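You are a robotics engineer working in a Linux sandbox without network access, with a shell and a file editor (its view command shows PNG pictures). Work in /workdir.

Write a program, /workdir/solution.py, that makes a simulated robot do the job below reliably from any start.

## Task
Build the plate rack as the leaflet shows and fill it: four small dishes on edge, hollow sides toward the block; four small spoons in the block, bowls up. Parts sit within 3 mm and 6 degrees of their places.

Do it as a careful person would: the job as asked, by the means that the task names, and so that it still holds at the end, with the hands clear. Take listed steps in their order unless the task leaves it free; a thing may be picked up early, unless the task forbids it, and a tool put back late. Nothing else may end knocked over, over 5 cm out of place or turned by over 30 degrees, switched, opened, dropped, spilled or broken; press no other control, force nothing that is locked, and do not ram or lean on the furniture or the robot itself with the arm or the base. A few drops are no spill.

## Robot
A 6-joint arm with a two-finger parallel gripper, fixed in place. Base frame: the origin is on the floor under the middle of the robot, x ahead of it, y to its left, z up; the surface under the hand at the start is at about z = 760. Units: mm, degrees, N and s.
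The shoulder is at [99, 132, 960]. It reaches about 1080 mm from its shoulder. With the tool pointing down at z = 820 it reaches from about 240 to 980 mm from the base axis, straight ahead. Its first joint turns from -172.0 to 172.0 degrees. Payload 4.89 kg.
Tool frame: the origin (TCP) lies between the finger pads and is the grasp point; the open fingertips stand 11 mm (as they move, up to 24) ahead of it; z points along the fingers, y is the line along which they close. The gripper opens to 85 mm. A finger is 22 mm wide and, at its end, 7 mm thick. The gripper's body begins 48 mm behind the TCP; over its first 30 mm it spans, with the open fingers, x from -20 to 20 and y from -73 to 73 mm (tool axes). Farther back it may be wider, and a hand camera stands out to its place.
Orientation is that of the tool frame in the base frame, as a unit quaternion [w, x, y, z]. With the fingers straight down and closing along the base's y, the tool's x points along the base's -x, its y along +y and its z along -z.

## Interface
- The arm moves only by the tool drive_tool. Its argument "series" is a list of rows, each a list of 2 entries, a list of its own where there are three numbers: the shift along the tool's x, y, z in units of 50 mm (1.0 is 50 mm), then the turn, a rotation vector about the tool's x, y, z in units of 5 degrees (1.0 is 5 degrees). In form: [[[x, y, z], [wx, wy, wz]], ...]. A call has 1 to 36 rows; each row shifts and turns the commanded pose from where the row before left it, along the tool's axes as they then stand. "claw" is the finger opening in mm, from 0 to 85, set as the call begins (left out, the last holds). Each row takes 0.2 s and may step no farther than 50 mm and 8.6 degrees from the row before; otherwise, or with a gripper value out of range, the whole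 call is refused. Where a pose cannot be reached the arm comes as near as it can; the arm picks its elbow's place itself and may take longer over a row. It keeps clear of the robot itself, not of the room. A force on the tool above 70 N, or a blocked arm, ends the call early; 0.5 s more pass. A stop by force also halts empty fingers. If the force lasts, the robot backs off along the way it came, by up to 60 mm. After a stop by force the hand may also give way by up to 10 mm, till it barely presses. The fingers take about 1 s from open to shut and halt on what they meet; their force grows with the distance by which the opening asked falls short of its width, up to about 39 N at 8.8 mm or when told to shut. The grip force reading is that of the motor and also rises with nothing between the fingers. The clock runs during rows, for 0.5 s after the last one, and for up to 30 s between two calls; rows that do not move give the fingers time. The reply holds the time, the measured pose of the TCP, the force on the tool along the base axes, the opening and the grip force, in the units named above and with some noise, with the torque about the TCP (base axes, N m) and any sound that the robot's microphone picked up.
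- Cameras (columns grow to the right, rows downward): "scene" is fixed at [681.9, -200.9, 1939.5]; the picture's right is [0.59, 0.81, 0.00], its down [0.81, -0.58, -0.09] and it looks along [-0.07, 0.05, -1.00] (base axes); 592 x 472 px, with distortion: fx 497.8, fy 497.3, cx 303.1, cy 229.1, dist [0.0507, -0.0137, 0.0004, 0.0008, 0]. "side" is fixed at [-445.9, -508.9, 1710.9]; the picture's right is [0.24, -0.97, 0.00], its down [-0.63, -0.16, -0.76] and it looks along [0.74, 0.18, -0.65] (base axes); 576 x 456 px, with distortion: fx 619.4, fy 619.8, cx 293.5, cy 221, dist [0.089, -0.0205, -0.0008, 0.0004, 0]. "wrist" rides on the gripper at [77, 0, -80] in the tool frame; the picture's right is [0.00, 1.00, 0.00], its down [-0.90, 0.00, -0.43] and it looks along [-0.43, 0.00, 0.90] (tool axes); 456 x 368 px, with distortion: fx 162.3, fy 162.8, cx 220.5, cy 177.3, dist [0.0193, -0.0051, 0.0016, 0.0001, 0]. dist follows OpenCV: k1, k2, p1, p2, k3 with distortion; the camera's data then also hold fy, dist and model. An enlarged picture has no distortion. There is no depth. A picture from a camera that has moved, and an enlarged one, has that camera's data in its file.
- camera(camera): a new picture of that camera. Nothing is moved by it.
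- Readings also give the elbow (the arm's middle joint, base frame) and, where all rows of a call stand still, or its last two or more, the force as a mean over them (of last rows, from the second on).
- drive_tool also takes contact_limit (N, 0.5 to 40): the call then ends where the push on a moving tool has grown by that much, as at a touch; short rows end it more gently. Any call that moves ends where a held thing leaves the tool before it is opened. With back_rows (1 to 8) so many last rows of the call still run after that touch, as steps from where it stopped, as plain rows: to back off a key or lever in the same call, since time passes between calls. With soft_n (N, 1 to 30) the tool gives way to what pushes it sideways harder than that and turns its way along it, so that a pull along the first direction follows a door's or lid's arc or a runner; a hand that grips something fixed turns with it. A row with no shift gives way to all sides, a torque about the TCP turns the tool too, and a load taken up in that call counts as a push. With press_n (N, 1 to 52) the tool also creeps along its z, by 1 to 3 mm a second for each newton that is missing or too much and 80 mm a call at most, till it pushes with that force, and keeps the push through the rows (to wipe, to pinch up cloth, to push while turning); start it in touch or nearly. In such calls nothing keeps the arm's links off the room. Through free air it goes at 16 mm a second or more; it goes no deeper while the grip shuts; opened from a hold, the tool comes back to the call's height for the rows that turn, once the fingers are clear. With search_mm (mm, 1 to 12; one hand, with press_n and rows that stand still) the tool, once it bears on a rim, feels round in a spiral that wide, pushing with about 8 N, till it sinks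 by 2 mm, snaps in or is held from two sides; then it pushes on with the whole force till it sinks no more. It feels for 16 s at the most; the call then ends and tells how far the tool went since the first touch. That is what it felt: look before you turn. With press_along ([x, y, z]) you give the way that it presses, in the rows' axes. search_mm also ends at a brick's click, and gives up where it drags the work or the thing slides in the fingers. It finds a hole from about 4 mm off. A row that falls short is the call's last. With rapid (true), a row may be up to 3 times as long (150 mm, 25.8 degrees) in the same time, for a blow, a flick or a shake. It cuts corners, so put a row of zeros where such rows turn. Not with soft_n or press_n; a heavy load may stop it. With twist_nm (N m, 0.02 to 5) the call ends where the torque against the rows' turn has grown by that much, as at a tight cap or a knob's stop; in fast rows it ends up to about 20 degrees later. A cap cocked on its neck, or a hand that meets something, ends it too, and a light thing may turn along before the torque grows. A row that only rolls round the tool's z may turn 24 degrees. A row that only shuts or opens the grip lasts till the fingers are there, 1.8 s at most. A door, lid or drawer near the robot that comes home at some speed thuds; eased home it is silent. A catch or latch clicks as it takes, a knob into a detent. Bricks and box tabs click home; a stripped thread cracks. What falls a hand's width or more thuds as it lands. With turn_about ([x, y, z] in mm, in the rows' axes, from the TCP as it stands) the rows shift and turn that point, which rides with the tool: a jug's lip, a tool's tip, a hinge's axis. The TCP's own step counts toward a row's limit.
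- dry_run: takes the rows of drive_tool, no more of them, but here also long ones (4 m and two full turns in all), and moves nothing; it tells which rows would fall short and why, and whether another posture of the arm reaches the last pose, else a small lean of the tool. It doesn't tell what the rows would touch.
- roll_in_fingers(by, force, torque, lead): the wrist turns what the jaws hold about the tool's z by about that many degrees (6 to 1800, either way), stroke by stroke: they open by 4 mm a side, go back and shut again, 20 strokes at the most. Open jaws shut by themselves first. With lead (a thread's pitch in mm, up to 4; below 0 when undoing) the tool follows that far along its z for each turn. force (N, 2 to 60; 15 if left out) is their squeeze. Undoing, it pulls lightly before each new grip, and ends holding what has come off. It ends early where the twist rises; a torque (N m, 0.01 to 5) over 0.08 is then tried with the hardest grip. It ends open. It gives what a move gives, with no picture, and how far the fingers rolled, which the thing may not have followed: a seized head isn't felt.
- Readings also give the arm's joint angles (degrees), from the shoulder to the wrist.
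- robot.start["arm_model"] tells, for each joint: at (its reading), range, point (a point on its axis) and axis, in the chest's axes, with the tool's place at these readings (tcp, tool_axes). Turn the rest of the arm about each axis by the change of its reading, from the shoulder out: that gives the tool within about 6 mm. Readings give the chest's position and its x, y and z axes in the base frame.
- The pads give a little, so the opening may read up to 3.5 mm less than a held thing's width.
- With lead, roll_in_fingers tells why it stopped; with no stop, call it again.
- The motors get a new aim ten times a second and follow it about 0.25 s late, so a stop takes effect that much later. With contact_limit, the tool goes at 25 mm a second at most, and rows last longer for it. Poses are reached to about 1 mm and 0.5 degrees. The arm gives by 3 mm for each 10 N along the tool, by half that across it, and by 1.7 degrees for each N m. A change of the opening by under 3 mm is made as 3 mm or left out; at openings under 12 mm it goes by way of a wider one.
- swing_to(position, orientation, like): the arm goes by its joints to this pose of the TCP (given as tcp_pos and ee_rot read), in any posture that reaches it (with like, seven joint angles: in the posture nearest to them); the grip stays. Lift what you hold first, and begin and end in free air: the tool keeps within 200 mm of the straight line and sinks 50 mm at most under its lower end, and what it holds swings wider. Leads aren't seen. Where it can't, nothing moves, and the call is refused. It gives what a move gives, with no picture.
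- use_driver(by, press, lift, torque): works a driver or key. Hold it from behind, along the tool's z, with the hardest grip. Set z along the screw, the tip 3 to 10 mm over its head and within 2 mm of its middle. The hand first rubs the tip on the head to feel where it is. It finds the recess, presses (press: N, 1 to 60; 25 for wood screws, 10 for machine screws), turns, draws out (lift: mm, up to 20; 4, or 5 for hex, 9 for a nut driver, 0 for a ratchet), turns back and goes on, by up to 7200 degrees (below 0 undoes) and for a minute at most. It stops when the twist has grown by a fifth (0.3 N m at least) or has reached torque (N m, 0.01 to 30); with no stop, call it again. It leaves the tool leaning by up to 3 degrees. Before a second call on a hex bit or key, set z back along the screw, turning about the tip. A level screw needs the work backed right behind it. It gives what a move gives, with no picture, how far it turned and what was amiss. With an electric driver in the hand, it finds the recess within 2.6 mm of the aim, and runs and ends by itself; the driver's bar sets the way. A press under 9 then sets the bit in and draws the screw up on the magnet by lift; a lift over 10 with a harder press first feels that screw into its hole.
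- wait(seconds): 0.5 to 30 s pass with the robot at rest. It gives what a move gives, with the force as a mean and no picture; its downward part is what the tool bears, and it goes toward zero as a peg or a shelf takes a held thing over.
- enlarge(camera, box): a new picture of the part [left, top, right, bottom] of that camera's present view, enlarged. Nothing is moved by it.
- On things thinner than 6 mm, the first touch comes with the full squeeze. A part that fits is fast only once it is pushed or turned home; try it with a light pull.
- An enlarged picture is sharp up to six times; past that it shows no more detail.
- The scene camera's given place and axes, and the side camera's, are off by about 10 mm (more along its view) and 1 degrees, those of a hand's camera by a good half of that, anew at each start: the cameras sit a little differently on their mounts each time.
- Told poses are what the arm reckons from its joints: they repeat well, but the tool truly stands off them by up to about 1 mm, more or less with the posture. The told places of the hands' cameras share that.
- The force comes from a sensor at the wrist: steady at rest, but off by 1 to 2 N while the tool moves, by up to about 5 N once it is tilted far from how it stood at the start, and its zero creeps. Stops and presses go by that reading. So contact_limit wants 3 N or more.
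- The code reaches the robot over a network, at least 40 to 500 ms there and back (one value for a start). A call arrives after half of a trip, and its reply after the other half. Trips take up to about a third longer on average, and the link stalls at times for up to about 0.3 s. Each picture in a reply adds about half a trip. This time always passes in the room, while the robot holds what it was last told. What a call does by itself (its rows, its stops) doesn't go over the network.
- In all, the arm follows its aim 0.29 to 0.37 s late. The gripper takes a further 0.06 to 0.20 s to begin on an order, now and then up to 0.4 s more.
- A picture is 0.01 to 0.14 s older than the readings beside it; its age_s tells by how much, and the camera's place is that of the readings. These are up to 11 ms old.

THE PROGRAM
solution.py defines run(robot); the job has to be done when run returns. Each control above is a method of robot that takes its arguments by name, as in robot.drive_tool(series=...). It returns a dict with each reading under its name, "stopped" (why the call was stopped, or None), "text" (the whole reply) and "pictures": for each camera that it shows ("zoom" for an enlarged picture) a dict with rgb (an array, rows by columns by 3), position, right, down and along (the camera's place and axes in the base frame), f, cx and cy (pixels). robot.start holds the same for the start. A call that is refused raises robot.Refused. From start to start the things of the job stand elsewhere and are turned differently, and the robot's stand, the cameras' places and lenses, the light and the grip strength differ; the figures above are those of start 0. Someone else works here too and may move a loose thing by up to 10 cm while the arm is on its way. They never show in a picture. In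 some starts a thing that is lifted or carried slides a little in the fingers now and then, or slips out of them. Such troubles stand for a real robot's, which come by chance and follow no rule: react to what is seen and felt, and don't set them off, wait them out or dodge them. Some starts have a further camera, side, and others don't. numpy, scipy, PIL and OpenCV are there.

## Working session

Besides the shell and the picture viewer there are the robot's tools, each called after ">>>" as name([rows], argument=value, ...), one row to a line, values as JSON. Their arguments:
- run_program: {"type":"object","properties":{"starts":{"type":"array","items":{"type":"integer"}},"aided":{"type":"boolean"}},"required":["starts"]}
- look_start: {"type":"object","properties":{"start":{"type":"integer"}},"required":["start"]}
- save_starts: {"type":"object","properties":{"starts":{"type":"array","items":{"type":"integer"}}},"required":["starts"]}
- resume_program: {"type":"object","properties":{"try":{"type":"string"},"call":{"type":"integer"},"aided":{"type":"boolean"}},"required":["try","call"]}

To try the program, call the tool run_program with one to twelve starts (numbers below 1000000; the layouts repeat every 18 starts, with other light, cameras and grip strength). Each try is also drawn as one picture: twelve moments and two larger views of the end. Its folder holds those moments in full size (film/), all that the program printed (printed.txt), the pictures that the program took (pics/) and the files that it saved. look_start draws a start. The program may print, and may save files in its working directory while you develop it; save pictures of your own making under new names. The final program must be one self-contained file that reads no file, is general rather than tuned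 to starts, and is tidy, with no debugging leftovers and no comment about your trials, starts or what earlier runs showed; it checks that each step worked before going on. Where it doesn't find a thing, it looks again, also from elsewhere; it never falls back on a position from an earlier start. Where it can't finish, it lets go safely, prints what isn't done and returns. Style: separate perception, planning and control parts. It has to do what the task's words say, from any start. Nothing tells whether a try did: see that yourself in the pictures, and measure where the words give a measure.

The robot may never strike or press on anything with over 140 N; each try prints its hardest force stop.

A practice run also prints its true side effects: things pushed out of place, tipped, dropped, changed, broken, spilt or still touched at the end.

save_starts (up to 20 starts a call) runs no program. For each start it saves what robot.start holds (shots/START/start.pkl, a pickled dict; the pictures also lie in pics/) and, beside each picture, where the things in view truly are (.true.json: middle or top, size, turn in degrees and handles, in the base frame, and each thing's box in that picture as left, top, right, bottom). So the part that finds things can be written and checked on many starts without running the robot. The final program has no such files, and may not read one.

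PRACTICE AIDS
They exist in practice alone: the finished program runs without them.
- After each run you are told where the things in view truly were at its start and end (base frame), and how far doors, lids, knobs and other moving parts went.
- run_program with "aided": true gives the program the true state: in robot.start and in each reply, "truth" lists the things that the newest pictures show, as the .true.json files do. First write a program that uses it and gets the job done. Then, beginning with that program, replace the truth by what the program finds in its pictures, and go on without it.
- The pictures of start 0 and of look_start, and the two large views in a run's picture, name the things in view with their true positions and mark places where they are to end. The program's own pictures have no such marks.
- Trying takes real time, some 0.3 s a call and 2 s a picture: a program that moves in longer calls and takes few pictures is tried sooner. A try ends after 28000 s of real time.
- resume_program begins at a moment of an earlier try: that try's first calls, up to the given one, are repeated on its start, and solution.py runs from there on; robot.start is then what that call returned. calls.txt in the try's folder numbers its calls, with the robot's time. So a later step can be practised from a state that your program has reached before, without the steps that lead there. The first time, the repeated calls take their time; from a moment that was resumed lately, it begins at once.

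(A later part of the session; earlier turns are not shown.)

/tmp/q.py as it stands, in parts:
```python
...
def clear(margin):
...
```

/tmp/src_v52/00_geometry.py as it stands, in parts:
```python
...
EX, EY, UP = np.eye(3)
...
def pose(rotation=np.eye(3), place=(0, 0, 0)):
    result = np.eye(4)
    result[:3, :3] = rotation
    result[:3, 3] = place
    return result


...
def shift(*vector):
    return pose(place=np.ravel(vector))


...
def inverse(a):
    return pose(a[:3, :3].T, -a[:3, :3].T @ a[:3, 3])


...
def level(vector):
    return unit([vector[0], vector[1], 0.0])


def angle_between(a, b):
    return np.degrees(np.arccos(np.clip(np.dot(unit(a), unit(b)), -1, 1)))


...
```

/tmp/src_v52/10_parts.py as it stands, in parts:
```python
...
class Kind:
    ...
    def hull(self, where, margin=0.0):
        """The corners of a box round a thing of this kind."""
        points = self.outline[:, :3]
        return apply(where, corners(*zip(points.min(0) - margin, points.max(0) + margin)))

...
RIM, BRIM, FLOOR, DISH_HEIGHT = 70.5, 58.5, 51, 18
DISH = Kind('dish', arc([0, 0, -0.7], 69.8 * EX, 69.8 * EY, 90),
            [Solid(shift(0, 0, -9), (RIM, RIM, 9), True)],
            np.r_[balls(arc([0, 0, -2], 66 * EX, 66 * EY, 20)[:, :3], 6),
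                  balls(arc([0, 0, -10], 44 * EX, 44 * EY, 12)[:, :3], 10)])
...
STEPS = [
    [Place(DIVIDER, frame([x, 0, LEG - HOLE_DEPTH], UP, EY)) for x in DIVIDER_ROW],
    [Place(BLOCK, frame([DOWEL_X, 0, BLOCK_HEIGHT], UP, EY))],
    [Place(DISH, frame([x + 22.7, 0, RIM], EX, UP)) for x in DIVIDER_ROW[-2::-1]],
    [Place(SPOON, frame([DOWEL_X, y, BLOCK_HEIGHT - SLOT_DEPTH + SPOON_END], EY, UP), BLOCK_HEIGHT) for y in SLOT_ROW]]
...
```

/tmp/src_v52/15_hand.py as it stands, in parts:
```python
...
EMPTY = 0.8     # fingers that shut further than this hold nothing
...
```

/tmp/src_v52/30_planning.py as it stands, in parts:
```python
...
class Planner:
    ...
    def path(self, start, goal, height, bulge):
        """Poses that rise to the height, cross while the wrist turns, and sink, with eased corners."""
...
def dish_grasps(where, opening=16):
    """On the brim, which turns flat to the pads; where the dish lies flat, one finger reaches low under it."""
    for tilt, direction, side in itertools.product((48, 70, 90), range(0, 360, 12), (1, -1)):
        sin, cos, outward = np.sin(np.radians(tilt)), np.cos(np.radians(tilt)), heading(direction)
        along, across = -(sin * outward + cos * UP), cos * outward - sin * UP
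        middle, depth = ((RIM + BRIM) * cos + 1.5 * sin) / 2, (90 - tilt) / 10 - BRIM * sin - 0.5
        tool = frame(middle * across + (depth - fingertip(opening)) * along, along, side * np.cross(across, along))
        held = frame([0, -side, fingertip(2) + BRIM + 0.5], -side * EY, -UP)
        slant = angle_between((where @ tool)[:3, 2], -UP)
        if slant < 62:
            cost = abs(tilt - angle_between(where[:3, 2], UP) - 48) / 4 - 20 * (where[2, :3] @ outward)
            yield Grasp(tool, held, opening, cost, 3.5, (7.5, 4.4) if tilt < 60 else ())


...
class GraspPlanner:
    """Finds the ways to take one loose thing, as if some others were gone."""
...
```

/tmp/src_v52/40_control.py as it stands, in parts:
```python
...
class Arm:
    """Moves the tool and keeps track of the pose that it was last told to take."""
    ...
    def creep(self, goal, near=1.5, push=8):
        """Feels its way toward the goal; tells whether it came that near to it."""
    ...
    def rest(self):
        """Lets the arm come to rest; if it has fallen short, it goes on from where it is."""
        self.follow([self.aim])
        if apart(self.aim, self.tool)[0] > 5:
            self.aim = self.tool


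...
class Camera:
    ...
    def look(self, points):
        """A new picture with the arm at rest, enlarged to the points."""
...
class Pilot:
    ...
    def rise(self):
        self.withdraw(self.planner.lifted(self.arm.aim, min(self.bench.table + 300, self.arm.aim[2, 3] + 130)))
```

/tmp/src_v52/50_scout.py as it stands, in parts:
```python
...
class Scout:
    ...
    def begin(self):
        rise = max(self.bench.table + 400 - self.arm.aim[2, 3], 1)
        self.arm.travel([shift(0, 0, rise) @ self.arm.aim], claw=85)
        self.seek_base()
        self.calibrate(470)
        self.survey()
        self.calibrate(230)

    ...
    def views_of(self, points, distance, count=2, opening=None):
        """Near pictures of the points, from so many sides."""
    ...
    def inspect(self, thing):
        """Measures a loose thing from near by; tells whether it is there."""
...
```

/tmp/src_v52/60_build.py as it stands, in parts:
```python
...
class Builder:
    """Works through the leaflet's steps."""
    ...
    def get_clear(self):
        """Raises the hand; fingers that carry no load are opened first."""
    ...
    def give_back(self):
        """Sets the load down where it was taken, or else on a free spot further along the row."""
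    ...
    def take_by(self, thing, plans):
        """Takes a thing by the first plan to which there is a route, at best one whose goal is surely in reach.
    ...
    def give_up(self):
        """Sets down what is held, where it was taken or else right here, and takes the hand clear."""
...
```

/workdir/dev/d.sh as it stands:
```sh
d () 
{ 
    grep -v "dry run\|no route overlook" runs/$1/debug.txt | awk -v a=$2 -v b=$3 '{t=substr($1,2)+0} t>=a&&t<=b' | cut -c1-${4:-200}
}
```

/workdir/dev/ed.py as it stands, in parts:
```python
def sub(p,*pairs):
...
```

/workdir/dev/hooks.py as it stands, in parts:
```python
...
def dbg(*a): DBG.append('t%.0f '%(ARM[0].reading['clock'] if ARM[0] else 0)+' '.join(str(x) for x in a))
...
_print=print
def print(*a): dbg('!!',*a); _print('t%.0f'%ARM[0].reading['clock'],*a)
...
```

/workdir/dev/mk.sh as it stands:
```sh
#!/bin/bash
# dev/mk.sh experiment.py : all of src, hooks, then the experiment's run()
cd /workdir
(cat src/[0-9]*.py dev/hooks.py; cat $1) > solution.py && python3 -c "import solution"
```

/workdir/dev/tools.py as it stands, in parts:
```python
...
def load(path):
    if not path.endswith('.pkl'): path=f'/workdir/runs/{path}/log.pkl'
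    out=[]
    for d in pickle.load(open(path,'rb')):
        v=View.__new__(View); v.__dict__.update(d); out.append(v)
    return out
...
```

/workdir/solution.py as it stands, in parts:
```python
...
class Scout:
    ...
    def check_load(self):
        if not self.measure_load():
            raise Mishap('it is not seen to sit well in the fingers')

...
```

```bash
cd /workdir && source dev/d.sh && grep -A3 '== take dish' runs/057_start130/debug.txt | grep -v '^--' | cut -c1-150; grep -B1 '== take dish' runs/057_start130/debug.txt | grep inspect | cut -c1-150; grep calibrated runs/057_start130/debug.txt; python3 dev/tools.py 057_start130 1.0 124 156 187 219 227 295 125 157
```

```text
t868 == take dish w 16.3  merit 22 direct z [ 0.08 -0.74 -0.67] at [-8. 77. 11.]
t869   fit confirm dish [123] q0.87 n75 [-0.57  1.07 -0.55] [-0.78 -0.66 -0.  ]
t878   creep True [-0.44 -0.89  0.04] F [0.8, -1.3, -0.9]
t880   stop {} [795.9 -15.3 797.4] F [0.38, -0.64, 1.61] w 12.0 g 0.1 stopped in row 1: the held thing left the tool; th 
t1073 == take dish w 16.3  merit 22 direct z [-0.23 -0.71 -0.67] at [24. 73. 11.]
t1074   fit confirm dish [155] q0.89 n75 [-0.13  1.   -0.59] [-0.82 -0.27  0.  ]
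t1079   creep True [-0.33 -0.68  0.15] F [1.1, -1.5, -1.4]
t1082 grip 7.5 [813.5 -29.  797. ] F [1.02, -1.88, 1.47] w 9.6 g 15.3  
t1269 == take dish w 16.1  merit 22 direct z [-0.6  -0.44 -0.67] at [62. 45. 11.]
t1270   fit confirm dish [186] q0.90 n75 [ 0.77  1.49 -0.43] [-0.66  0.3   0.  ]
t1276   creep True [ 0.39 -0.52 -0.35] F [1.5, -1.0, -0.7]
t1278 grip 7.5 [790.3  70.3 798.1] F [0.69, -1.24, 1.54] w 9.6 g 15.7  
t1469 == take dish w 16.3  merit 24 direct z [-0.6  -0.44 -0.67] at [62. 45. 11.]
t1470   fit confirm dish [218] q0.87 n74 [ 0.76  1.21 -0.1 ] [-1.26  0.13  0.  ]
t1475   creep True [ 0.13 -0.35  0.09] F [1.3, -1.1, -1.0]
t1478 grip 7.5 [812.2  56.4 799.6] F [0.65, -0.08, 1.91] w 9.6 g 18.1  
t1591 == take dish w 16.1  merit 15 direct z [ 0.37 -0.64 -0.67] at [-39.  67.  11.]
t1592   fit confirm dish [226] q0.89 n74 [-0.34  0.54 -0.39] [-0.16 -0.25  0.  ]
t1597   creep True [-0.18  0.2   0.06] F [0.3, -0.8, 0.2]
t1599 grip 7.5 [ 917.4 -163.5  797.2] F [0.25, -0.14, 3.15] w 9.2 g 19.3  
t1791 == take dish w 16.1  merit 11 direct z [ 0.08 -0.74 -0.67] at [-8. 77. 11.]
t1792   fit confirm dish [256] q0.88 n75 [-0.06  0.66 -0.66] [-0.37  0.06  0.  ]
t1799   creep True [-0.2  -0.34 -0.54] F [0.6, -1.7, -0.5]
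t1801 grip 7.5 [ 954.6 -165.6  797.3] F [0.66, -1.95, 1.73] w 9.6 g 18.9  
t1909 == take dish w 16.1  merit 17 direct z [ 0.08 -0.74 -0.67] at [-8. 77. 11.]
t1910   fit confirm dish [264] q0.93 n75 [-0.4   1.21 -0.49] [-1.08 -0.22 -0.  ]
t1915   creep True [0.42 0.26 0.18] F [1.3, -2.1, -0.4]
t1918 grip 7.5 [917.9  99.2 798.4] F [0.5, -1.75, 0.88] w 9.6 g 14.5  
t2099 == take dish w 15.6  merit 15 direct z [ 0.5  -0.55 -0.67] at [-52.  57.  11.]
t2100   fit confirm dish [294] q0.88 n75 [-0.71  0.76 -0.48] [-0.71 -1.01  0.  ]
t2105   creep True [ 0.07 -0.56 -0.06] F [0.6, -1.5, 0.9]
t2107 grip 7.5 [877.2  58.2 798.4] F [0.73, -1.71, 3.49] w 6.8 g 11.7  
t2304 == take dish w 16.1  merit 17 direct z [ 0.08 -0.74 -0.67] at [-8. 77. 11.]
t2305   fit confirm dish [326] q0.95 n75 [-0.57  1.36 -0.74] [-0.72 -0.6   0.  ]
t2314   creep True [ 0.1  -0.87 -0.42] F [0.0, -2.3, -0.5]
t2317 grip 7.5 [927.8  71.7 797.8] F [-0.27, -1.96, 1.55] w 9.6 g 18.7  
t2414 == take dish w 16.1  merit 15 direct z [ 0.5  -0.55 -0.67] at [-52.  57.  11.]
t2415   fit confirm dish [334] q0.89 n74 [ 0.11  0.39 -0.27] [-0.4  -0.21 -0.  ]
t2422   creep True [-0.01 -0.2  -0.7 ] F [0.4, -2.1, 0.7]
t2424 grip 7.5 [1033.5  -16.   797.1] F [0.63, -2.2, 3.39] w 10.3 g 18.4  
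t864   fit inspect dish [121, 122] q0.79 n180 [ 1. -0.  0.] [1. 2. 0.] [804. -91. 786.] tilt 1
t1064   fit inspect dish* [151, 152, 153, 154] q0.70 n360 [ 1. -0.  1.] [1. 2. 0.] [ 809. -106.  786.] tilt 0
t1263   fit inspect dish* [182, 183, 184, 185] q0.68 n360 [ 0. -1.  1.] [ 2.  1. -0.] [799.  -6. 787.] tilt 1
t1464   fit inspect dish* [214, 215, 216, 217] q0.73 n360 [ 1. -1.  0.] [ 2.  2. -0.] [800. -19. 787.] tilt 1
t1579   fit inspect dish [224, 225] q0.72 n180 [-1. -0.  3.] [-0.  1. -0.] [ 956. -230.  786.] tilt 0
t1781   fit inspect dish [254, 255] q0.73 n180 [-1. -0.  2.] [-0.  1.  0.] [ 963. -243.  786.] tilt 0
t1900   fit inspect dish [262, 263] q0.74 n180 [ 0. -0.  1.] [1. 1. 0.] [926.  22. 786.] tilt 1
t2087   fit inspect dish* [290, 291, 292, 293] q0.75 n360 [ 1. -0.  1.] [ 1.  2. -0.] [929.   1. 786.] tilt 1
t2294   fit inspect dish* [322, 323, 324, 325] q0.72 n360 [ 1. -0.  1.] [1. 2. 0.] [936.  -5. 786.] tilt 1
t2409   fit inspect dish [332, 333] q0.78 n180 [-2.  1.  2.] [-1.  1.  0.] [1085.  -73.  786.] tilt 0
t42 calibrated [10, 10, 10, 10, 10] [ 1.22 -0.32 -1.09] [0.08 0.23 0.39] base [ 650.64 -338.45  780.05] -134.96 err 0.31
t148 calibrated [10, 10, 10, 10, 10] [ 0.96  0.12 -1.2 ] [0.12 0.18 0.39] base [ 650.6  -338.58  779.88] -135.00 err 0.37
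```

View /workdir/pics/a.png

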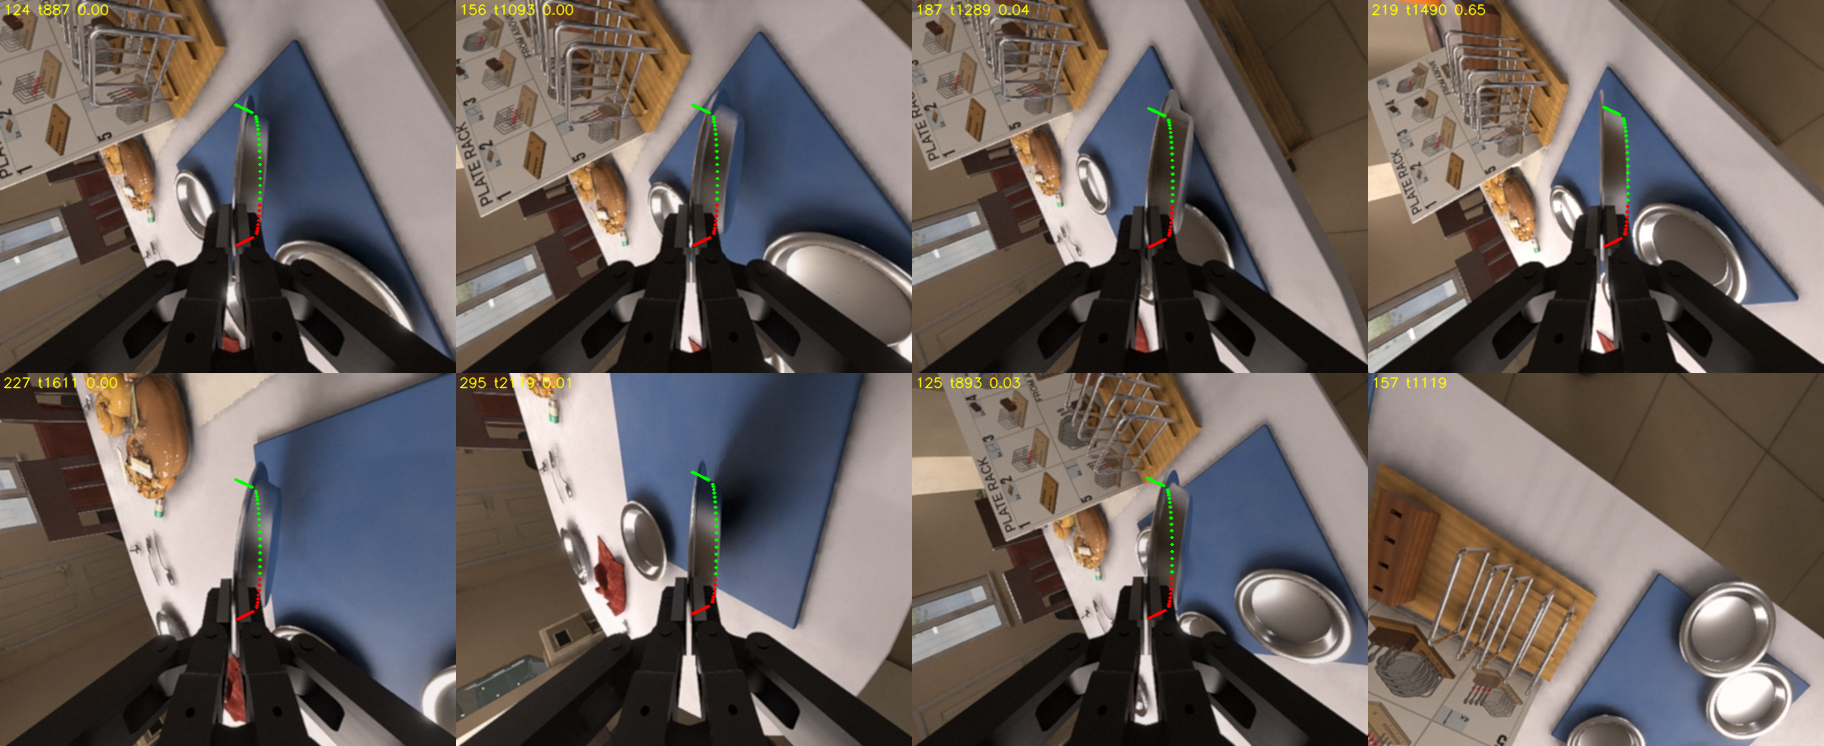

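```bash
cd /workdir && cat > dev/e58.py <<'E'
VARIANTS=['-1.5','0','+1.5','+3']; VAR=['0']; TRIALS=24; NIPS=[]
_grip2=Arm.grip
def grip(self,o):
    who=sys._getframe(1).f_code.co_name
    if who=='take' and o==7.5:
        d=float(VAR[0])
        if d>0: _grip2(self,12.5)
        if d: self.creep(self.aim@shift(0,0,d),1.5,4)
        NIPS.append(self.tool)
    _grip2(self,o)
    if who=='take': NIPS.append('%.1f/%.0f'%(self.opening,self.reading['grip_force']))
Arm.grip=grip
def build(self):
    self.scout.begin(); bench=self.bench
    dishes=[t for t in bench.loose if t.kind is DISH]; out=[]
    for k in range(TRIALS):
        VAR[0]=VARIANTS[(k+k//len(dishes))%len(VARIANTS)]; thing=dishes[k%len(dishes)]; del NIPS[:]; res='?'; off=''
        try:
            if thing not in bench.loose: bench.loose.append(thing)
            TRUTH.clear(); self.scout.views_of(DISH.hull(thing.pose,60),220,1,opening=20) if False else None
            if not self.scout.inspect(thing):
                t=min((t for t in TRUTH.values() if t['name']=='small steel dish'),key=lambda t:np.linalg.norm(np.array(t['centre'])-thing.pose[:3,3]))
                thing.pose=shift(np.array(t['centre'])+9*UP); bench.loose.append(thing); bench.phantoms.clear()
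                if not self.scout.inspect(thing): continue
            t=min((t for t in TRUTH.values() if t['name']=='small steel dish'),key=lambda t:np.linalg.norm(np.array(t['centre'])-thing.pose[:3,3]))
            true=np.array(t['centre'])+9*UP
            bench.failed_grasps.clear()
            plans=[p for p in GraspPlanner(self.pilot.kinematics,bench,thing).plans(STEPS[2][0]) if p.grasp.nips]
            if not self.take_by(thing,plans): continue
            res='OK %.2f'%self.pilot.load.quality
        except (Mishap,ValueError) as m: res='BAD '+str(m)[:24]
        if NIPS:
            nominal=shift(true-thing.pose[:3,3])@thing.pose@self.plan.grasp.tool
            off=(inverse(nominal)@NIPS[0])[1:3,3].round(1)*[np.sign(-nominal[2,1]),1]
        out.append('%s %s dish%d tilt%.0f low,deep %s %s w%.1f'%(VAR[0],res,k%len(dishes),angle_between(thing.pose[:3,2],UP),off,NIPS[1:],self.arm.opening)); dbg('RESULT',out[-1])
        try:
            self.arm.rest()
            if self.arm.opening<EMPTY: self.pilot.load=None
            if self.pilot.load:
                self.origin=shift(-14*level(self.arm.aim[:3,2]))@self.origin; self.give_back()
            else: self.get_clear()
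            TRUTH.clear(); self.scout.camera.look(DISH.hull(thing.pose,40))
            c=[t for t in TRUTH.values() if t['name']=='small steel dish' and np.linalg.norm(np.array(t['centre'])-thing.pose[:3,3])<90]
            if c: thing.pose=shift(np.array(min(c,key=lambda t:np.linalg.norm(np.array(t['centre'])-thing.pose[:3,3]))['centre'])+9*UP)
            if thing not in bench.loose: bench.loose.append(thing)
        except Mishap as m: dbg('giveback',m); self.give_up(); self.pilot.load=None
    self.pilot.rise()
    _print(' '.join(o.split()[0]+':'+o.split()[1] for o in sorted(out)))
Builder.build=build
E
dev/mk.sh dev/e58.py && python3 - <<'E'
import json
print([t for t in json.load(open('/workdir/shots/114/pics/000_scene.true.json')) if 'dish' in str(t)][:1] if isinstance(json.load(open('/workdir/shots/114/pics/000_scene.true.json')),list) else str(json.load(open('/workdir/shots/114/pics/000_scene.true.json')))[:900])
E
```

```text
{'time_s': 0.0, 'things': [{'name': 'plate rack base', 'centre': [509.0, -269.0, 776.0], 'size': [300.0, 150.0, 32.0], 'yaw': -135.0, 'tilt': 0, 'foot_top_z': [760.0, 792.0], 'box': [254, 147, 405, 245]}, {'name': 'wire divider', 'centre': [358.0, -420.0, 833.0], 'size': [6.0, 124.0, 130.0], 'yaw': -135.0, 'tilt': 3, 'foot_top_z': [768.0, 898.0], 'box': [409, 123, 444, 195]}, {'name': 'wire divider', 'centre': [336.0, -442.0, 833.0], 'size': [6.0, 124.0, 130.0], 'yaw': -135.0, 'tilt': 3, 'foot_top_z': [768.0, 898.0], 'box': [423, 118, 460, 191]}, {'name': 'wire divider', 'centre': [313.0, -465.0, 833.0], 'size': [6.0, 124.0, 130.0], 'yaw': -135.0, 'tilt': 3, 'foot_top_z': [768.0, 898.0], 'box': [437, 115, 475, 187]}, {'name': 'wire divider', 'centre': [290.0, -487.0, 833.0], 'size': [6.0, 124.0, 130.0], 'yaw': -135.0, 'tilt': 3, 'foot_top_z':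 [768.0, 898.0], 'box': [450, 111, 491, 184]},
```

>>> run_program(starts=[130,114,127,124,123,133], aided=true)

```text
start 130: the program ran to its end; ended at 1728 s after 1150 calls; force stops 0; side effects: none; picture: runs/058_start130/film.png
truly, at the start (base frame, mm): plate rack base middle [651.0, -339.0, 776.0], turned -135.0 degrees; wire divider middle [500.0, -490.0, 833.0], turned -135.0 degrees; wire divider middle [477.0, -513.0, 833.0], turned -135.0 degrees; wire divider middle [454.0, -536.0, 833.0], turned -135.0 degrees; wire divider middle [432.0, -558.0, 833.0], turned -135.0 degrees; wire divider middle [409.0, -581.0, 833.0], turned -135.0 degrees; small steel dish middle [926.0, 21.0, 777.0], turned 43.0 degrees; small steel dish middle [804.0, -92.0, 777.0], turned 43.0 degrees; small steel dish middle [1085.0, -74.0, 777.0], turned -145.0 degrees; small steel dish middle [957.0, -231.0, 777.0], turned 52.0 degrees; spoon block middle [491.0, -296.0, 790.0], turned 101.0 degrees; small steel spoon middle [354.0, -570.0, 778.0], turned -135.0 degrees; small steel spoon middle [331.0, -593.0, 778.0], turned -135.0 degrees; small steel spoon middle [308.0, -615.0, 778.0], turned -135.0 degrees; small steel spoon middle [286.0, -638.0, 778.0], turned -135.0 degrees; small blue board middle [385.0, -548.0, 771.0], turned -135.0 degrees
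truly, at the end (base frame, mm): plate rack base middle [651.0, -339.0, 776.0], turned -135.0 degrees; wire divider middle [500.0, -490.0, 833.0], turned -135.0 degrees; wire divider middle [477.0, -513.0, 833.0], turned -135.0 degrees; wire divider middle [454.0, -536.0, 833.0], turned -135.0 degrees; wire divider middle [432.0, -558.0, 833.0], turned -135.0 degrees; wire divider middle [409.0, -581.0, 833.0], turned -135.0 degrees; small steel dish middle [920.0, 48.0, 777.0], turned 32.0 degrees; small steel dish middle [779.0, 20.0, 774.0], turned 44.0 degrees; small steel dish middle [1075.0, -61.0, 777.0], turned -134.0 degrees; small steel dish middle [942.0, -173.0, 777.0], turned 61.0 degrees; spoon block middle [491.0, -296.0, 790.0], turned 101.0 degrees; small steel spoon middle [354.0, -570.0, 778.0], turned -135.0 degrees; small steel spoon middle [331.0, -593.0, 778.0], turned -135.0 degrees; small steel spoon middle [308.0, -615.0, 778.0], turned -135.0 degrees; small steel spoon middle [286.0, -638.0, 778.0], turned -135.0 degrees; large blue board middle [921.0, -97.0, 764.0], turned -137.0 degrees
+1.5:OK +1.5:OK +1.5:OK +1.5:OK +1.5:OK +1.5:OK +3:BAD +3:BAD +3:OK +3:OK +3:OK +3:OK -1.5:BAD -1.5:BAD -1.5:BAD -1.5:BAD -1.5:OK -1.5:OK 0:BAD 0:BAD 0:OK 0:OK 0:OK 0:OK

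start 114: the program ran to its end; ended at 1565 s after 1078 calls; force stops 0; side effects: none; picture: runs/058_start114/film.png
truly, at the start (base frame, mm): plate rack base middle [509.0, -269.0, 776.0], turned -135.0 degrees; wire divider middle [358.0, -420.0, 833.0], turned -135.0 degrees; wire divider middle [336.0, -442.0, 833.0], turned -135.0 degrees; wire divider middle [313.0, -465.0, 833.0], turned -135.0 degrees; wire divider middle [290.0, -487.0, 833.0], turned -135.0 degrees; wire divider middle [268.0, -510.0, 833.0], turned -135.0 degrees; small steel dish middle [765.0, 74.0, 777.0], turned 45.0 degrees; small steel dish middle [648.0, -44.0, 777.0], turned 45.0 degrees; small steel dish middle [938.0, -47.0, 777.0], turned 80.0 degrees; small steel dish middle [798.0, -208.0, 777.0], turned -124.0 degrees; spoon block middle [344.0, -240.0, 790.0], turned 110.0 degrees; small steel spoon middle [212.0, -499.0, 778.0], turned -135.0 degrees; small steel spoon middle [190.0, -522.0, 778.0], turned -135.0 degrees; small steel spoon middle [167.0, -545.0, 778.0], turned -135.0 degrees; small steel spoon middle [144.0, -567.0, 778.0], turned -135.0 degrees; small blue board middle [244.0, -477.0, 771.0], turned -135.0 degrees
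truly, at the end (base frame, mm): plate rack base middle [509.0, -269.0, 776.0], turned -135.0 degrees; wire divider middle [358.0, -420.0, 833.0], turned -135.0 degrees; wire divider middle [336.0, -442.0, 833.0], turned -135.0 degrees; wire divider middle [313.0, -465.0, 833.0], turned -135.0 degrees; wire divider middle [290.0, -487.0, 833.0], turned -135.0 degrees; wire divider middle [268.0, -510.0, 833.0], turned -135.0 degrees; small steel dish middle [736.0, 149.0, 777.0], turned 43.0 degrees; small steel dish middle [646.0, 1.0, 777.0], turned 50.0 degrees; small steel dish middle [915.0, 3.0, 777.0], turned 69.0 degrees; small steel dish middle [806.0, -143.0, 777.0], turned -123.0 degrees; spoon block middle [344.0, -240.0, 790.0], turned 110.0 degrees; small steel spoon middle [212.0, -499.0, 778.0], turned -135.0 degrees; small steel spoon middle [190.0, -522.0, 778.0], turned -135.0 degrees; small steel spoon middle [167.0, -545.0, 778.0], turned -135.0 degrees; small steel spoon middle [144.0, -567.0, 778.0], turned -135.0 degrees; large blue board middle [765.0, -44.0, 764.0], turned -135.0 degrees
+1.5:OK +1.5:OK +1.5:OK +1.5:OK +1.5:OK +1.5:OK +3:BAD +3:BAD +3:BAD +3:OK +3:OK +3:OK -1.5:BAD -1.5:BAD -1.5:BAD -1.5:OK -1.5:OK -1.5:OK 0:BAD 0:OK 0:OK 0:OK 0:OK 0:OK

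start 127: the program ran to its end; ended at 1623 s after 1128 calls; force stops 0; side effects: none; picture: runs/058_start127/film.png
truly, at the start (base frame, mm): plate rack base middle [533.0, -216.0, 776.0], turned -138.0 degrees; wire divider middle [394.0, -384.0, 833.0], turned -135.0 degrees; wire divider middle [371.0, -407.0, 833.0], turned -135.0 degrees; wire divider middle [348.0, -430.0, 833.0], turned -135.0 degrees; wire divider middle [326.0, -452.0, 833.0], turned -135.0 degrees; wire divider middle [303.0, -475.0, 833.0], turned -135.0 degrees; small steel dish middle [800.0, 118.0, 777.0], turned 54.0 degrees; small steel dish middle [702.0, -15.0, 777.0], turned 54.0 degrees; small steel dish middle [995.0, 7.0, 777.0], turned 132.0 degrees; small steel dish middle [836.0, -114.0, 777.0], turned 54.0 degrees; spoon block middle [267.0, -337.0, 798.0], turned -45.0 degrees; small steel spoon middle [247.0, -464.0, 778.0], turned -135.0 degrees; small steel spoon middle [225.0, -487.0, 778.0], turned -135.0 degrees; small steel spoon middle [202.0, -509.0, 778.0], turned -135.0 degrees; small steel spoon middle [180.0, -532.0, 778.0], turned -135.0 degrees; large blue board middle [818.0, 2.0, 764.0], turned -126.0 degrees
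truly, at the end (base frame, mm): plate rack base middle [533.0, -216.0, 776.0], turned -138.0 degrees; wire divider middle [394.0, -384.0, 833.0], turned -135.0 degrees; wire divider middle [371.0, -407.0, 833.0], turned -135.0 degrees; wire divider middle [348.0, -430.0, 833.0], turned -135.0 degrees; wire divider middle [326.0, -452.0, 833.0], turned -135.0 degrees; wire divider middle [303.0, -475.0, 833.0], turned -135.0 degrees; small steel dish middle [806.0, 156.0, 777.0], turned 63.0 degrees; small steel dish middle [694.0, 31.0, 777.0], turned 51.0 degrees; small steel dish middle [905.0, 30.0, 777.0], turned 137.0 degrees; small steel dish middle [821.0, -87.0, 777.0], turned 51.0 degrees; spoon block middle [267.0, -337.0, 798.0], turned -45.0 degrees; small steel spoon middle [247.0, -464.0, 778.0], turned -135.0 degrees; small steel spoon middle [225.0, -487.0, 778.0], turned -135.0 degrees; small steel spoon middle [202.0, -509.0, 778.0], turned -135.0 degrees; small steel spoon middle [180.0, -532.0, 778.0], turned -135.0 degrees; large blue board middle [818.0, 2.0, 764.0], turned -126.0 degrees
+1.5:OK +1.5:OK +1.5:OK +1.5:OK +1.5:OK +1.5:OK +3:BAD +3:BAD +3:OK +3:OK +3:OK +3:OK -1.5:BAD -1.5:BAD -1.5:OK -1.5:OK -1.5:OK -1.5:OK 0:BAD 0:OK 0:OK 0:OK 0:OK 0:OK

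start 124: the program ran to its end; ended at 2165 s after 1169 calls; force stops 0; side effects: none; picture: runs/058_start124/film.png
truly, at the start (base frame, mm): plate rack base middle [625.0, -332.0, 776.0], turned -134.0 degrees; wire divider middle [500.0, -490.0, 833.0], turned -135.0 degrees; wire divider middle [477.0, -513.0, 833.0], turned -135.0 degrees; wire divider middle [454.0, -536.0, 833.0], turned -135.0 degrees; wire divider middle [432.0, -558.0, 833.0], turned -135.0 degrees; wire divider middle [409.0, -581.0, 833.0], turned -135.0 degrees; small steel dish middle [928.0, 7.0, 777.0], turned 37.0 degrees; small steel dish middle [795.0, -93.0, 777.0], turned 37.0 degrees; small steel dish middle [1028.0, -126.0, 777.0], turned 37.0 degrees; small steel dish middle [954.0, -294.0, 775.0], turned -147.0 degrees; spoon block middle [373.0, -443.0, 798.0], turned -45.0 degrees; small steel spoon middle [354.0, -570.0, 778.0], turned -135.0 degrees; small steel spoon middle [331.0, -593.0, 778.0], turned -135.0 degrees; small steel spoon middle [308.0, -615.0, 778.0], turned -135.0 degrees; small steel spoon middle [286.0, -638.0, 778.0], turned -135.0 degrees
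truly, at the end (base frame, mm): plate rack base middle [625.0, -332.0, 776.0], turned -134.0 degrees; wire divider middle [500.0, -490.0, 833.0], turned -135.0 degrees; wire divider middle [477.0, -513.0, 833.0], turned -135.0 degrees; wire divider middle [454.0, -536.0, 833.0], turned -135.0 degrees; wire divider middle [432.0, -558.0, 833.0], turned -135.0 degrees; wire divider middle [409.0, -581.0, 833.0], turned -135.0 degrees; small steel dish middle [916.0, 53.0, 777.0], turned 31.0 degrees; small steel dish middle [776.0, -59.0, 777.0], turned 36.0 degrees; small steel dish middle [994.0, -109.0, 777.0], turned 43.0 degrees; small steel dish middle [863.0, -196.0, 777.0], turned -155.0 degrees; spoon block middle [373.0, -443.0, 798.0], turned -45.0 degrees; small steel spoon middle [354.0, -570.0, 778.0], turned -135.0 degrees; small steel spoon middle [331.0, -593.0, 778.0], turned -135.0 degrees; small steel spoon middle [308.0, -615.0, 778.0], turned -135.0 degrees; small steel spoon middle [286.0, -638.0, 778.0], turned -135.0 degrees; large blue board middle [912.0, -110.0, 764.0], turned -143.0 degrees
+1.5:OK +1.5:OK +1.5:OK +1.5:OK +1.5:OK +1.5:OK +3:OK +3:OK +3:OK +3:OK +3:OK +3:OK -1.5:BAD -1.5:BAD -1.5:OK -1.5:OK -1.5:OK -1.5:OK 0:OK 0:OK 0:OK 0:OK 0:OK 0:OK

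start 123: the program ran to its end; ended at 2062 s after 1136 calls; force stops 0; side effects: none; picture: runs/058_start123/film.png
truly, at the start (base frame, mm): plate rack base middle [629.0, -259.0, 776.0], turned -136.0 degrees; wire divider middle [500.0, -420.0, 833.0], turned -135.0 degrees; wire divider middle [477.0, -442.0, 833.0], turned -135.0 degrees; wire divider middle [454.0, -465.0, 833.0], turned -135.0 degrees; wire divider middle [432.0, -488.0, 833.0], turned -135.0 degrees; wire divider middle [409.0, -510.0, 833.0], turned -135.0 degrees; small steel dish middle [907.0, 73.0, 777.0], turned 45.0 degrees; small steel dish middle [789.0, -44.0, 777.0], turned 45.0 degrees; small steel dish middle [1071.0, -60.0, 777.0], turned -24.0 degrees; small steel dish middle [906.0, -161.0, 777.0], turned 45.0 degrees; spoon block middle [373.0, -373.0, 798.0], turned -45.0 degrees; small steel spoon middle [353.0, -499.0, 778.0], turned -135.0 degrees; small steel spoon middle [331.0, -522.0, 778.0], turned -135.0 degrees; small steel spoon middle [308.0, -545.0, 778.0], turned -135.0 degrees; small steel spoon middle [286.0, -567.0, 778.0], turned -135.0 degrees; small blue board middle [385.0, -477.0, 771.0], turned -135.0 degrees
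truly, at the end (base frame, mm): plate rack base middle [629.0, -259.0, 776.0], turned -136.0 degrees; wire divider middle [500.0, -420.0, 833.0], turned -135.0 degrees; wire divider middle [477.0, -442.0, 833.0], turned -135.0 degrees; wire divider middle [454.0, -465.0, 833.0], turned -135.0 degrees; wire divider middle [432.0, -488.0, 833.0], turned -135.0 degrees; wire divider middle [409.0, -510.0, 833.0], turned -135.0 degrees; small steel dish middle [914.0, 81.0, 777.0], turned 39.0 degrees; small steel dish middle [749.0, -3.0, 777.0], turned 49.0 degrees; small steel dish middle [1003.0, -59.0, 777.0], turned -27.0 degrees; small steel dish middle [835.0, -151.0, 777.0], turned 41.0 degrees; spoon block middle [373.0, -373.0, 798.0], turned -45.0 degrees; small steel spoon middle [353.0, -499.0, 778.0], turned -135.0 degrees; small steel spoon middle [331.0, -522.0, 778.0], turned -135.0 degrees; small steel spoon middle [308.0, -545.0, 778.0], turned -135.0 degrees; small steel spoon middle [286.0, -567.0, 778.0], turned -135.0 degrees; large blue board middle [907.0, -44.0, 764.0], turned -135.0 degrees
+1.5:BAD +1.5:BAD +1.5:OK +1.5:OK +1.5:OK +1.5:OK +3:BAD +3:BAD +3:OK +3:OK +3:OK +3:OK -1.5:OK -1.5:OK -1.5:OK -1.5:OK -1.5:OK -1.5:OK 0:OK 0:OK 0:OK 0:OK 0:OK 0:OK

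start 133: the program ran to its end; ended at 2019 s after 1135 calls; force stops 0; side effects: none; picture: runs/058_start133/film.png
truly, at the start (base frame, mm): plate rack base middle [580.0, -269.0, 776.0], turned -135.0 degrees; wire divider middle [429.0, -420.0, 833.0], turned -135.0 degrees; wire divider middle [406.0, -442.0, 833.0], turned -135.0 degrees; wire divider middle [384.0, -465.0, 833.0], turned -135.0 degrees; wire divider middle [361.0, -487.0, 833.0], turned -135.0 degrees; wire divider middle [338.0, -510.0, 833.0], turned -135.0 degrees; small steel dish middle [852.0, 81.0, 777.0], turned 40.0 degrees; small steel dish middle [724.0, -25.0, 777.0], turned 40.0 degrees; small steel dish middle [1025.0, -77.0, 777.0], turned -34.0 degrees; small steel dish middle [831.0, -152.0, 777.0], turned 40.0 degrees; spoon block middle [315.0, -332.0, 798.0], turned -64.0 degrees; small steel spoon middle [283.0, -499.0, 778.0], turned -135.0 degrees; small steel spoon middle [260.0, -522.0, 778.0], turned -135.0 degrees; small steel spoon middle [238.0, -545.0, 778.0], turned -135.0 degrees; small steel spoon middle [215.0, -567.0, 778.0], turned -135.0 degrees; plate rack leaflet middle [661.0, -449.0, 893.0], turned -135.0 degrees
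truly, at the end (base frame, mm): plate rack base middle [580.0, -269.0, 776.0], turned -135.0 degrees; wire divider middle [429.0, -420.0, 833.0], turned -135.0 degrees; wire divider middle [406.0, -442.0, 833.0], turned -135.0 degrees; wire divider middle [384.0, -465.0, 833.0], turned -135.0 degrees; wire divider middle [361.0, -487.0, 833.0], turned -135.0 degrees; wire divider middle [338.0, -510.0, 833.0], turned -135.0 degrees; small steel dish middle [834.0, 136.0, 777.0], turned 44.0 degrees; small steel dish middle [713.0, 45.0, 777.0], turned 34.0 degrees; small steel dish middle [962.0, -48.0, 777.0], turned -36.0 degrees; small steel dish middle [764.0, -115.0, 777.0], turned 38.0 degrees; spoon block middle [315.0, -332.0, 798.0], turned -64.0 degrees; small steel spoon middle [283.0, -499.0, 778.0], turned -135.0 degrees; small steel spoon middle [260.0, -522.0, 778.0], turned -135.0 degrees; small steel spoon middle [238.0, -545.0, 778.0], turned -135.0 degrees; small steel spoon middle [215.0, -567.0, 778.0], turned -135.0 degrees; large blue board middle [841.0, -35.0, 764.0], turned -140.0 degrees
+1.5:BAD +1.5:OK +1.5:OK +1.5:OK +1.5:OK +1.5:OK +3:BAD +3:BAD +3:OK +3:OK +3:OK +3:OK -1.5:OK -1.5:OK -1.5:OK -1.5:OK -1.5:OK -1.5:OK 0:OK 0:OK 0:OK 0:OK 0:OK 0:OK
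```

```bash
cd /workdir && cat src/[0-9]*.py > solution.py; for s in 130 114 127 124 123 133; do echo $s; grep RESULT runs/058_start$s/debug.txt | cut -d' ' -f3- | sed "s/low,deep//; s/'//g; s/it is not //" | awk '{print}' | sort -s -k1,1g | awk '/BAD/{print; next} {o[$1]=o[$1] " " substr($0,index($0,"["), index($0,"]")-index($0,"[")+1) $NF} END{for(k in o) print "ok",k,o[k]}' | cut -c1-170; done
```

```text
130
-1.5 BAD seen to sit we dish0 tilt1  [ 0.3 -1.8] [4.3/7, 4.3/7] w2.4
-1.5 BAD seen to sit we dish2 tilt1  [-0.1 -0.2] [7.9/0, 4.0/25] w2.4
-1.5 BAD it is no longer where it dish1 tilt0   [] w16.1
-1.5 BAD seen to sit we dish0 tilt1  [ 0.2 -1. ] [6.0/10, 5.5/10] w2.4
0 BAD seen to sit we dish0 tilt9  [-0.7  1.3] [10.3/15, 3.6/0, 2.9/23] w1.6
0 BAD in the fingers dish0 tilt7  [-0.4  1.1] [10.0/18, 4.0/0, 0.0/22] w0.0
+3 BAD seen to sit we dish3 tilt0  [-0.   0.5] [9.2/20, 3.6/24, 3.1/23] w2.4
+3 BAD in the fingers dish3 tilt1  [-0.1  1.8] [9.6/19, 4.0/0, 0.0/22] w0.0
ok +3  [0.1 3.8]w1.9 [0.  2.9]w2.4 [-0.2  3.5]w1.9 [-0.3  3.5]w1.9
ok +1.5  [0.2 2.4]w1.9 [0.7 0.4]w1.9 [0.2 1.6]w1.9 [-0.1  1. ]w1.9 [0.1 1.5]w1.9 [0.4 0.6]w1.9
ok 0  [0.7 0. ]w1.9 [0.8 1.3]w1.9 [-0.3  1. ]w1.9 [ 0.8 -0.2]w1.9
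ok -1.5  [0.7 0.1]w1.9 [ 1.4 -0.6]w2.4
114
-1.5 BAD seen to sit we dish0 tilt0  [-0.6 -1. ] [9.2/3, 6.4/16] w2.4
-1.5 BAD seen to sit we dish3 tilt1  [-0.4 -0.3] [10.0/4, 4.4/12] w2.4
-1.5 BAD seen to sit we dish3 tilt1  [-0.4 -1. ] [10.0/6, 4.8/12] w0.0
0 BAD seen to sit we dish0 tilt0  [-0.4 -1. ] [10.0/6, 8.0/16] w2.4
+3 BAD in the fingers dish2 tilt0  [-0.6  2.9] [11.2/6, 11.2/19] w6.4
+3 BAD in the fingers dish3 tilt1  [-0.7  3.2] [12.0/22, 10.4/22, 8.4/22] w7.2
+3 BAD in the fingers dish2 tilt0  [0.  3.3] [11.6/8, 11.6/22] w6.8
ok +3  [-1.2  0.5]w2.0 [-0.1  0.1]w2.0 [-0.9  3. ]w2.0
ok +1.5  [-0.6  1.3]w2.0 [0.1 0.7]w2.0 [-0.6  0.7]w2.0 [-0.7  1.8]w2.0 [0.3 0.8]w2.0 [-0.1  0.7]w2.0
ok 0  [ 0.4 -1.2]w2.0 [-0.1 -0.1]w2.4 [-0.5 -0.6]w2.0 [-0.1 -0.7]w2.0 [-0.9  0.3]w2.0
ok -1.5  [-0.7 -1.4]w2.0 [-0.2 -1.9]w2.0 [-1.3 -1.4]w2.0
127
-1.5 BAD seen to sit we dish0 tilt0  [-0.8 -1. ] [5.9/11, 5.9/11] w2.7
-1.5 BAD seen to sit we dish3 tilt0  [-0.5 -0.7] [7.3/12, 7.3/12] w2.4
0 BAD seen to sit we dish2 tilt1  [-0.7  0.1] [6.8/9, 6.8/9] w2.4
+3 BAD in the fingers dish0 tilt0  [-1.   3.6] [11.1/17, 10.0/18, 8.1/18] w6.8
+3 BAD in the fingers dish2 tilt0  [-0.7  3.1] [11.9/19, 10.0/20, 8.4/22] w7.3
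ok +3  [-1.2  1.8]w1.9 [-0.9  2.8]w1.9 [-1.6  3.6]w1.9 [-1.1  2.2]w2.4
ok +1.5  [-0.7  1.8]w1.9 [-0.7  2.3]w1.9 [-0.9  1.7]w1.9 [-0.5  1.7]w1.9 [-0.8  1.7]w1.9 [-0.3  2.4]w1.9
ok 0  [-0.2  0.6]w1.9 [-0.3  0.7]w1.9 [-0.9  0.2]w1.9 [-0.4  0.3]w1.9 [-0.7  0.1]w1.9
ok -1.5  [ 0.2 -1.1]w1.9 [-0.9 -0.9]w1.9 [-0.4 -0.2]w2.4 [-0.6 -0.6]w1.9
124
-1.5 BAD in the fingers dish3 tilt7  [-0.4 -1.8] [7.2/16, 3.2/29, 2.9/29] w0.0
-1.5 BAD the fingers met somethin dish2 tilt0   [] w16.0
ok +3  [-0.9  3. ]w2.0 [-1.6  1.7]w2.0 [-1.7  2.5]w2.0 [-1.5  1.8]w2.0 [-1.3  1.4]w2.0 [-2.3  1.7]w2.0
ok +1.5  [-0.5 -0.1]w2.0 [-1.4  0.9]w2.0 [-1.7  0.9]w2.0 [-1.6  0.4]w2.0 [-1.2 -0.6]w2.0 [-1.9  2.2]w2.0
ok 0  [-1.8 -0.3]w2.0 [-1.   0.2]w2.0 [-0.6 -1.3]w2.0 [-0.6 -0.6]w2.0 [-1.6  0.3]w2.0 [-0.8  1. ]w2.0
ok -1.5  [-1.3 -1.2]w2.0 [-2.4 -0.8]w2.0 [-1.1 -0.7]w2.0 [-1.3 -2.2]w2.0
123
+1.5 BAD in the fingers dish2 tilt1  [0.9 1.8] [11.9/18, 9.9/22, 8.5/17] w7.5
+1.5 BAD in the fingers dish0 tilt1  [0.2 2.5] [11.2/19, 9.5/24, 8.2/18] w6.1
+3 BAD it is no longer where it dish2 tilt0   [] w16.3
+3 BAD in the fingers dish2 tilt1  [0.4 4.2] [11.6/17, 10.5/21, 8.5/34] w8.2
ok +3  [1.8 0.3]w2.0 [0.1 2.5]w2.0 [-0.3  3.5]w2.0 [0.5 1.8]w2.0
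ok +1.5  [0.7 2.4]w2.0 [0.7 1.5]w2.0 [0.7 0.6]w2.0 [-0.1  1.8]w2.0
ok 0  [0.4 1. ]w2.0 [-0.1  0.6]w2.0 [2.2 0.9]w2.0 [1.8 0.9]w2.0 [1.  0.7]w2.0 [0.8 1. ]w2.0
ok -1.5  [ 0.2 -0.5]w2.0 [1.7 0.3]w2.0 [ 0.5 -0.6]w2.0 [ 1.9 -0.2]w2.0 [ 1.5 -0.6]w2.0 [ 1.1 -0.3]w2.0
133
+1.5 BAD in the fingers dish2 tilt0  [-0.   2.1] [12.0/18, 8.8/27, 7.2/19] w0.0
+3 BAD in the fingers dish3 tilt0  [0.  3.1] [11.2/21, 9.2/27, 7.6/20] w6.4
+3 BAD in the fingers dish2 tilt1  [-1.   4.2] [11.2/20, 9.6/22, 7.6/31] w0.0
ok +3  [ 0.1 -1.3]w2.0 [-0.4  4.4]w2.0 [0.2 3.4]w2.0 [-0.2  1.6]w2.0
ok +1.5  [-1.   1.9]w2.0 [0.  1.3]w2.0 [0.9 0.3]w2.0 [-0.2  2.1]w2.0 [0.1 1.9]w2.0
ok 0  [-0.1  0.3]w2.0 [-0.5  0. ]w2.0 [0.4 0. ]w2.0 [-0.2  0.3]w2.0 [-0.6  0.5]w2.0 [ 0.2 -0.2]w2.0
ok -1.5  [ 0.  -0.7]w2.0 [ 1.3 -1.4]w2.0 [ 0.1 -1.9]w2.0 [-0.5 -1.3]w2.0 [-0.6 -1. ]w2.0 [ 0.2 -0.5]w2.0
```

```bash
cd /workdir && python3 - <<'E'
import sys; sys.path.insert(0,'dev')
from ed import sub
sub('src/30_planning.py',("(90 - tilt) / 10 - BRIM * sin - 0.5","(90 - tilt) / 8.5 - BRIM * sin - 0.5"))
E
source dev/d.sh; d 057_start127 1290 1400 170; echo; d 057_start128 560 700 170; echo; d 057_start128 1230 1560 170
```

```text
t1295 == take spoon w 19.7  merit 7 direct z [-0.71  0.   -0.71] at [-2.  0. 18.]
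t1296   fit confirm spoon [158] q0.95 n66 [ 0.33  0.32 -0.31] [ 0.   -0.07 -0.06]
t1305   creep True [0.9  0.21 1.22] F [-2.1, 0.3, 0.8]
t1308 grip 0 [ 179.3 -530.3  799. ] F [-2.04, 0.6, 0.92] w 10.5 g 32.2  
t1311   load [159] q0.81 [0.05 0.2  0.07] [-0.02  0.81 -0.6 ]
t1311 == deliver spoon w 10.5 
t1321   fit sight_slots 128 [160] q0.59 n128 [-0.13  0.32  0.  ] [ 0.    0.   -0.19]
t1322   load [161] q0.68 [ 0.03  0.32 -0.04] [-0.    0.05  0.13]
t1324   creep True [-0.09 -0.07 -1.22] F [0.8, 2.1, 0.4]
t1327   creep True [-0.09  0.13 -0.62] F [1.3, 1.6, 0.2]
t1336   creep True [-0.19 -0.07  0.68] F [1.0, 1.4, 0.7]
t1337   fit load_stays 30 [162] q0.73 n30 [ 0.43  0.12 -0.11] [0.15 0.13 0.01]
t1337 == release spoon w 10.5 
t1339 grip 19 [ 423.5 -227.5  867.4] F [0.77, 1.67, 0.88] w 19.7 g 0.2  
t1345 !! Spoon: the arm fell short.

t568   fit inspect block [89, 90] q0.91 n256 [ 0. -0.  0.] [-1.  0.  0.] [ 266. -337.  828.] tilt 0
t573 == take block w 58.1  merit 26 direct z [ 0.  0. -1.] at [ 0.  0. -4.]
t574   fit confirm block [91] q0.94 n96 [-0.25 -0.17 -0.41] [ 0.01 -0.03 -0.04]
t579   creep True [ 0.02  0.16 -0.2 ] F [0.3, -0.7, 0.6]
t582 grip 0 [ 266.4 -337.   823.8] F [0.13, -0.54, 1.24] w 40.2 g 35.6  
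t586   load [92] q0.91 [ 0.14 -0.19 -0.85] [-0.02 -0.79 -0.06]
t586 == deliver block w 40.2 
t592   fit fit_rack 128 [93] q0.72 n106 [-0.43 -0.12  0.  ] [0. 0. 0.]
t593   load [94] q0.84 [-0.3   0.03  0.41] [0.01 0.73 0.02]
t595   creep True [ 0.06 -0.32  0.04] F [0.1, -0.5, -1.2]
t597   creep True [ 0.16 -0.22  0.04] F [0.3, -0.5, -1.1]
t602   creep True [0.06 0.28 2.84] F [0.1, -0.4, 0.7]
t602   fit load_stays 128 [95] q0.84 n58 [ 0.15 -0.05  0.1 ] [0.15 0.13 0.08]
t602 == release block w 40.2 
t605 grip 60 [ 452.5 -255.   835.8] F [0.32, -0.57, 0.73] w 60.5 g 0.1  
t608   fit fit_rack 256 [96] q0.71 n216 [ 0.01 -0.1   0.  ] [0.   0.   0.01]
t615 !! Block: the arm fell short.
t615 == recover block w 60.5 #6
t618 grip 70.5 [ 268.  -227.7  933.4] F [0.36, 2.11, -0.56] w 70.6 g 0.1  
t646   fit fit_rack 256 [100] q0.69 n256 [-0.24  0.26  0.  ] [0.   0.   0.01]
t646   fit fit_rack 256 [101] q0.65 n256 [-0.24 -0.1   0.  ] [ 0.    0.   -0.02]
t646 no route view_from [ 263.52 -227.48  933.09] 91 25
t661   review block [102, 103] x 0.69

t1231 grip 0 [ 225.6 -486.1  796.5] F [0.7, -2.7, 1.01] w 10.5 g 36.0  
t1234   load [162] q0.88 [ 0.15  0.18 -0.04] [-0.01 -0.25 -0.57]
t1234 == deliver spoon w 10.5 
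t1241   stop {} [ 397.9 -310.6  980.8] F [-0.2, -0.8, -0.8] w 0.0 g 25.6 stopped in row 26: the held thing left the tool; t 
t1241 !! Spoon: the arm was stopped: stopped in row 26: the held thing left the tool; the commanded pose is now the measured one.
t1241 == recover spoon w 0.0 #13
t1244 grip 10 [ 397.9 -310.6  980.9] F [-0.5, -0.67, -0.85] w 10.1 g 0.1  
t1267   fit fit_rack 256 [166] q0.65 n256 [-0.34  0.64  0.  ] [ 0.    0.   -0.09]
t1267   fit fit_rack 256 [167] q0.56 n256 [-0.52  0.33  0.  ] [ 0.   0.  -0.1]
t1288   review spoon [168, 169] ---x 0.12 0.16 0.22 0.65
t1345   stock 16s spo 0.83(202,-508,780) spo 0.78(179,-531,780) spo* 0.74(378,-280,776) spo* 0.54(185,-536,804)
t1345 == pick spoon w 85.0 #14
t1387   fit inspect spoon* [184, 185, 186, 187] q0.91 n384 [  4.  -6. -26.] [-11. -27.   5.] [ 179. -531.  779.] tilt 1
t1407   fit inspect spoon* [188, 189, 190, 191] q0.78 n384 [ 1.  1. -1.] [4. 0. 0.] [ 379. -280.  775.] tilt 14
t1412 == take spoon w 20.3  merit 22 rest [378.  48.] z [ 0.   -0.15 -0.99] at [-48.   3.  19.]
t1413   fit confirm spoon [192] q0.90 n50 [ 0.39  0.26 -0.23] [0.02 0.   0.  ]
t1421   creep False [-1.57  0.82  8.93] F [0.3, 0.2, -0.1]
t1421 !! Spoon: the fingers met something beside it.
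t1421 == recover spoon w 20.3 #15
t1424 grip 30.3 [ 332.9 -255.   793.5] F [0.34, 0.0, -0.09] w 30.4 g 0.0  
t1449   fit fit_rack 256 [196] q0.64 n256 [-0.34  0.55  0.  ] [ 0.    0.   -0.12]
t1449   fit fit_rack 256 [197] q0.55 n256 [-0.45  0.07  0.  ] [ 0.    0.   -0.12]
t1470   review spoon [198, 199] ---x 0.11 0.11 0.21 0.62
t1527   stock 15s spo 0.83(202,-508,780) spo* 0.78(179,-531,779) spo* 0.74(378,-280,775) spo* 0.53(186,-537,805)
t1527 == pick spoon w 85.0 #16
```

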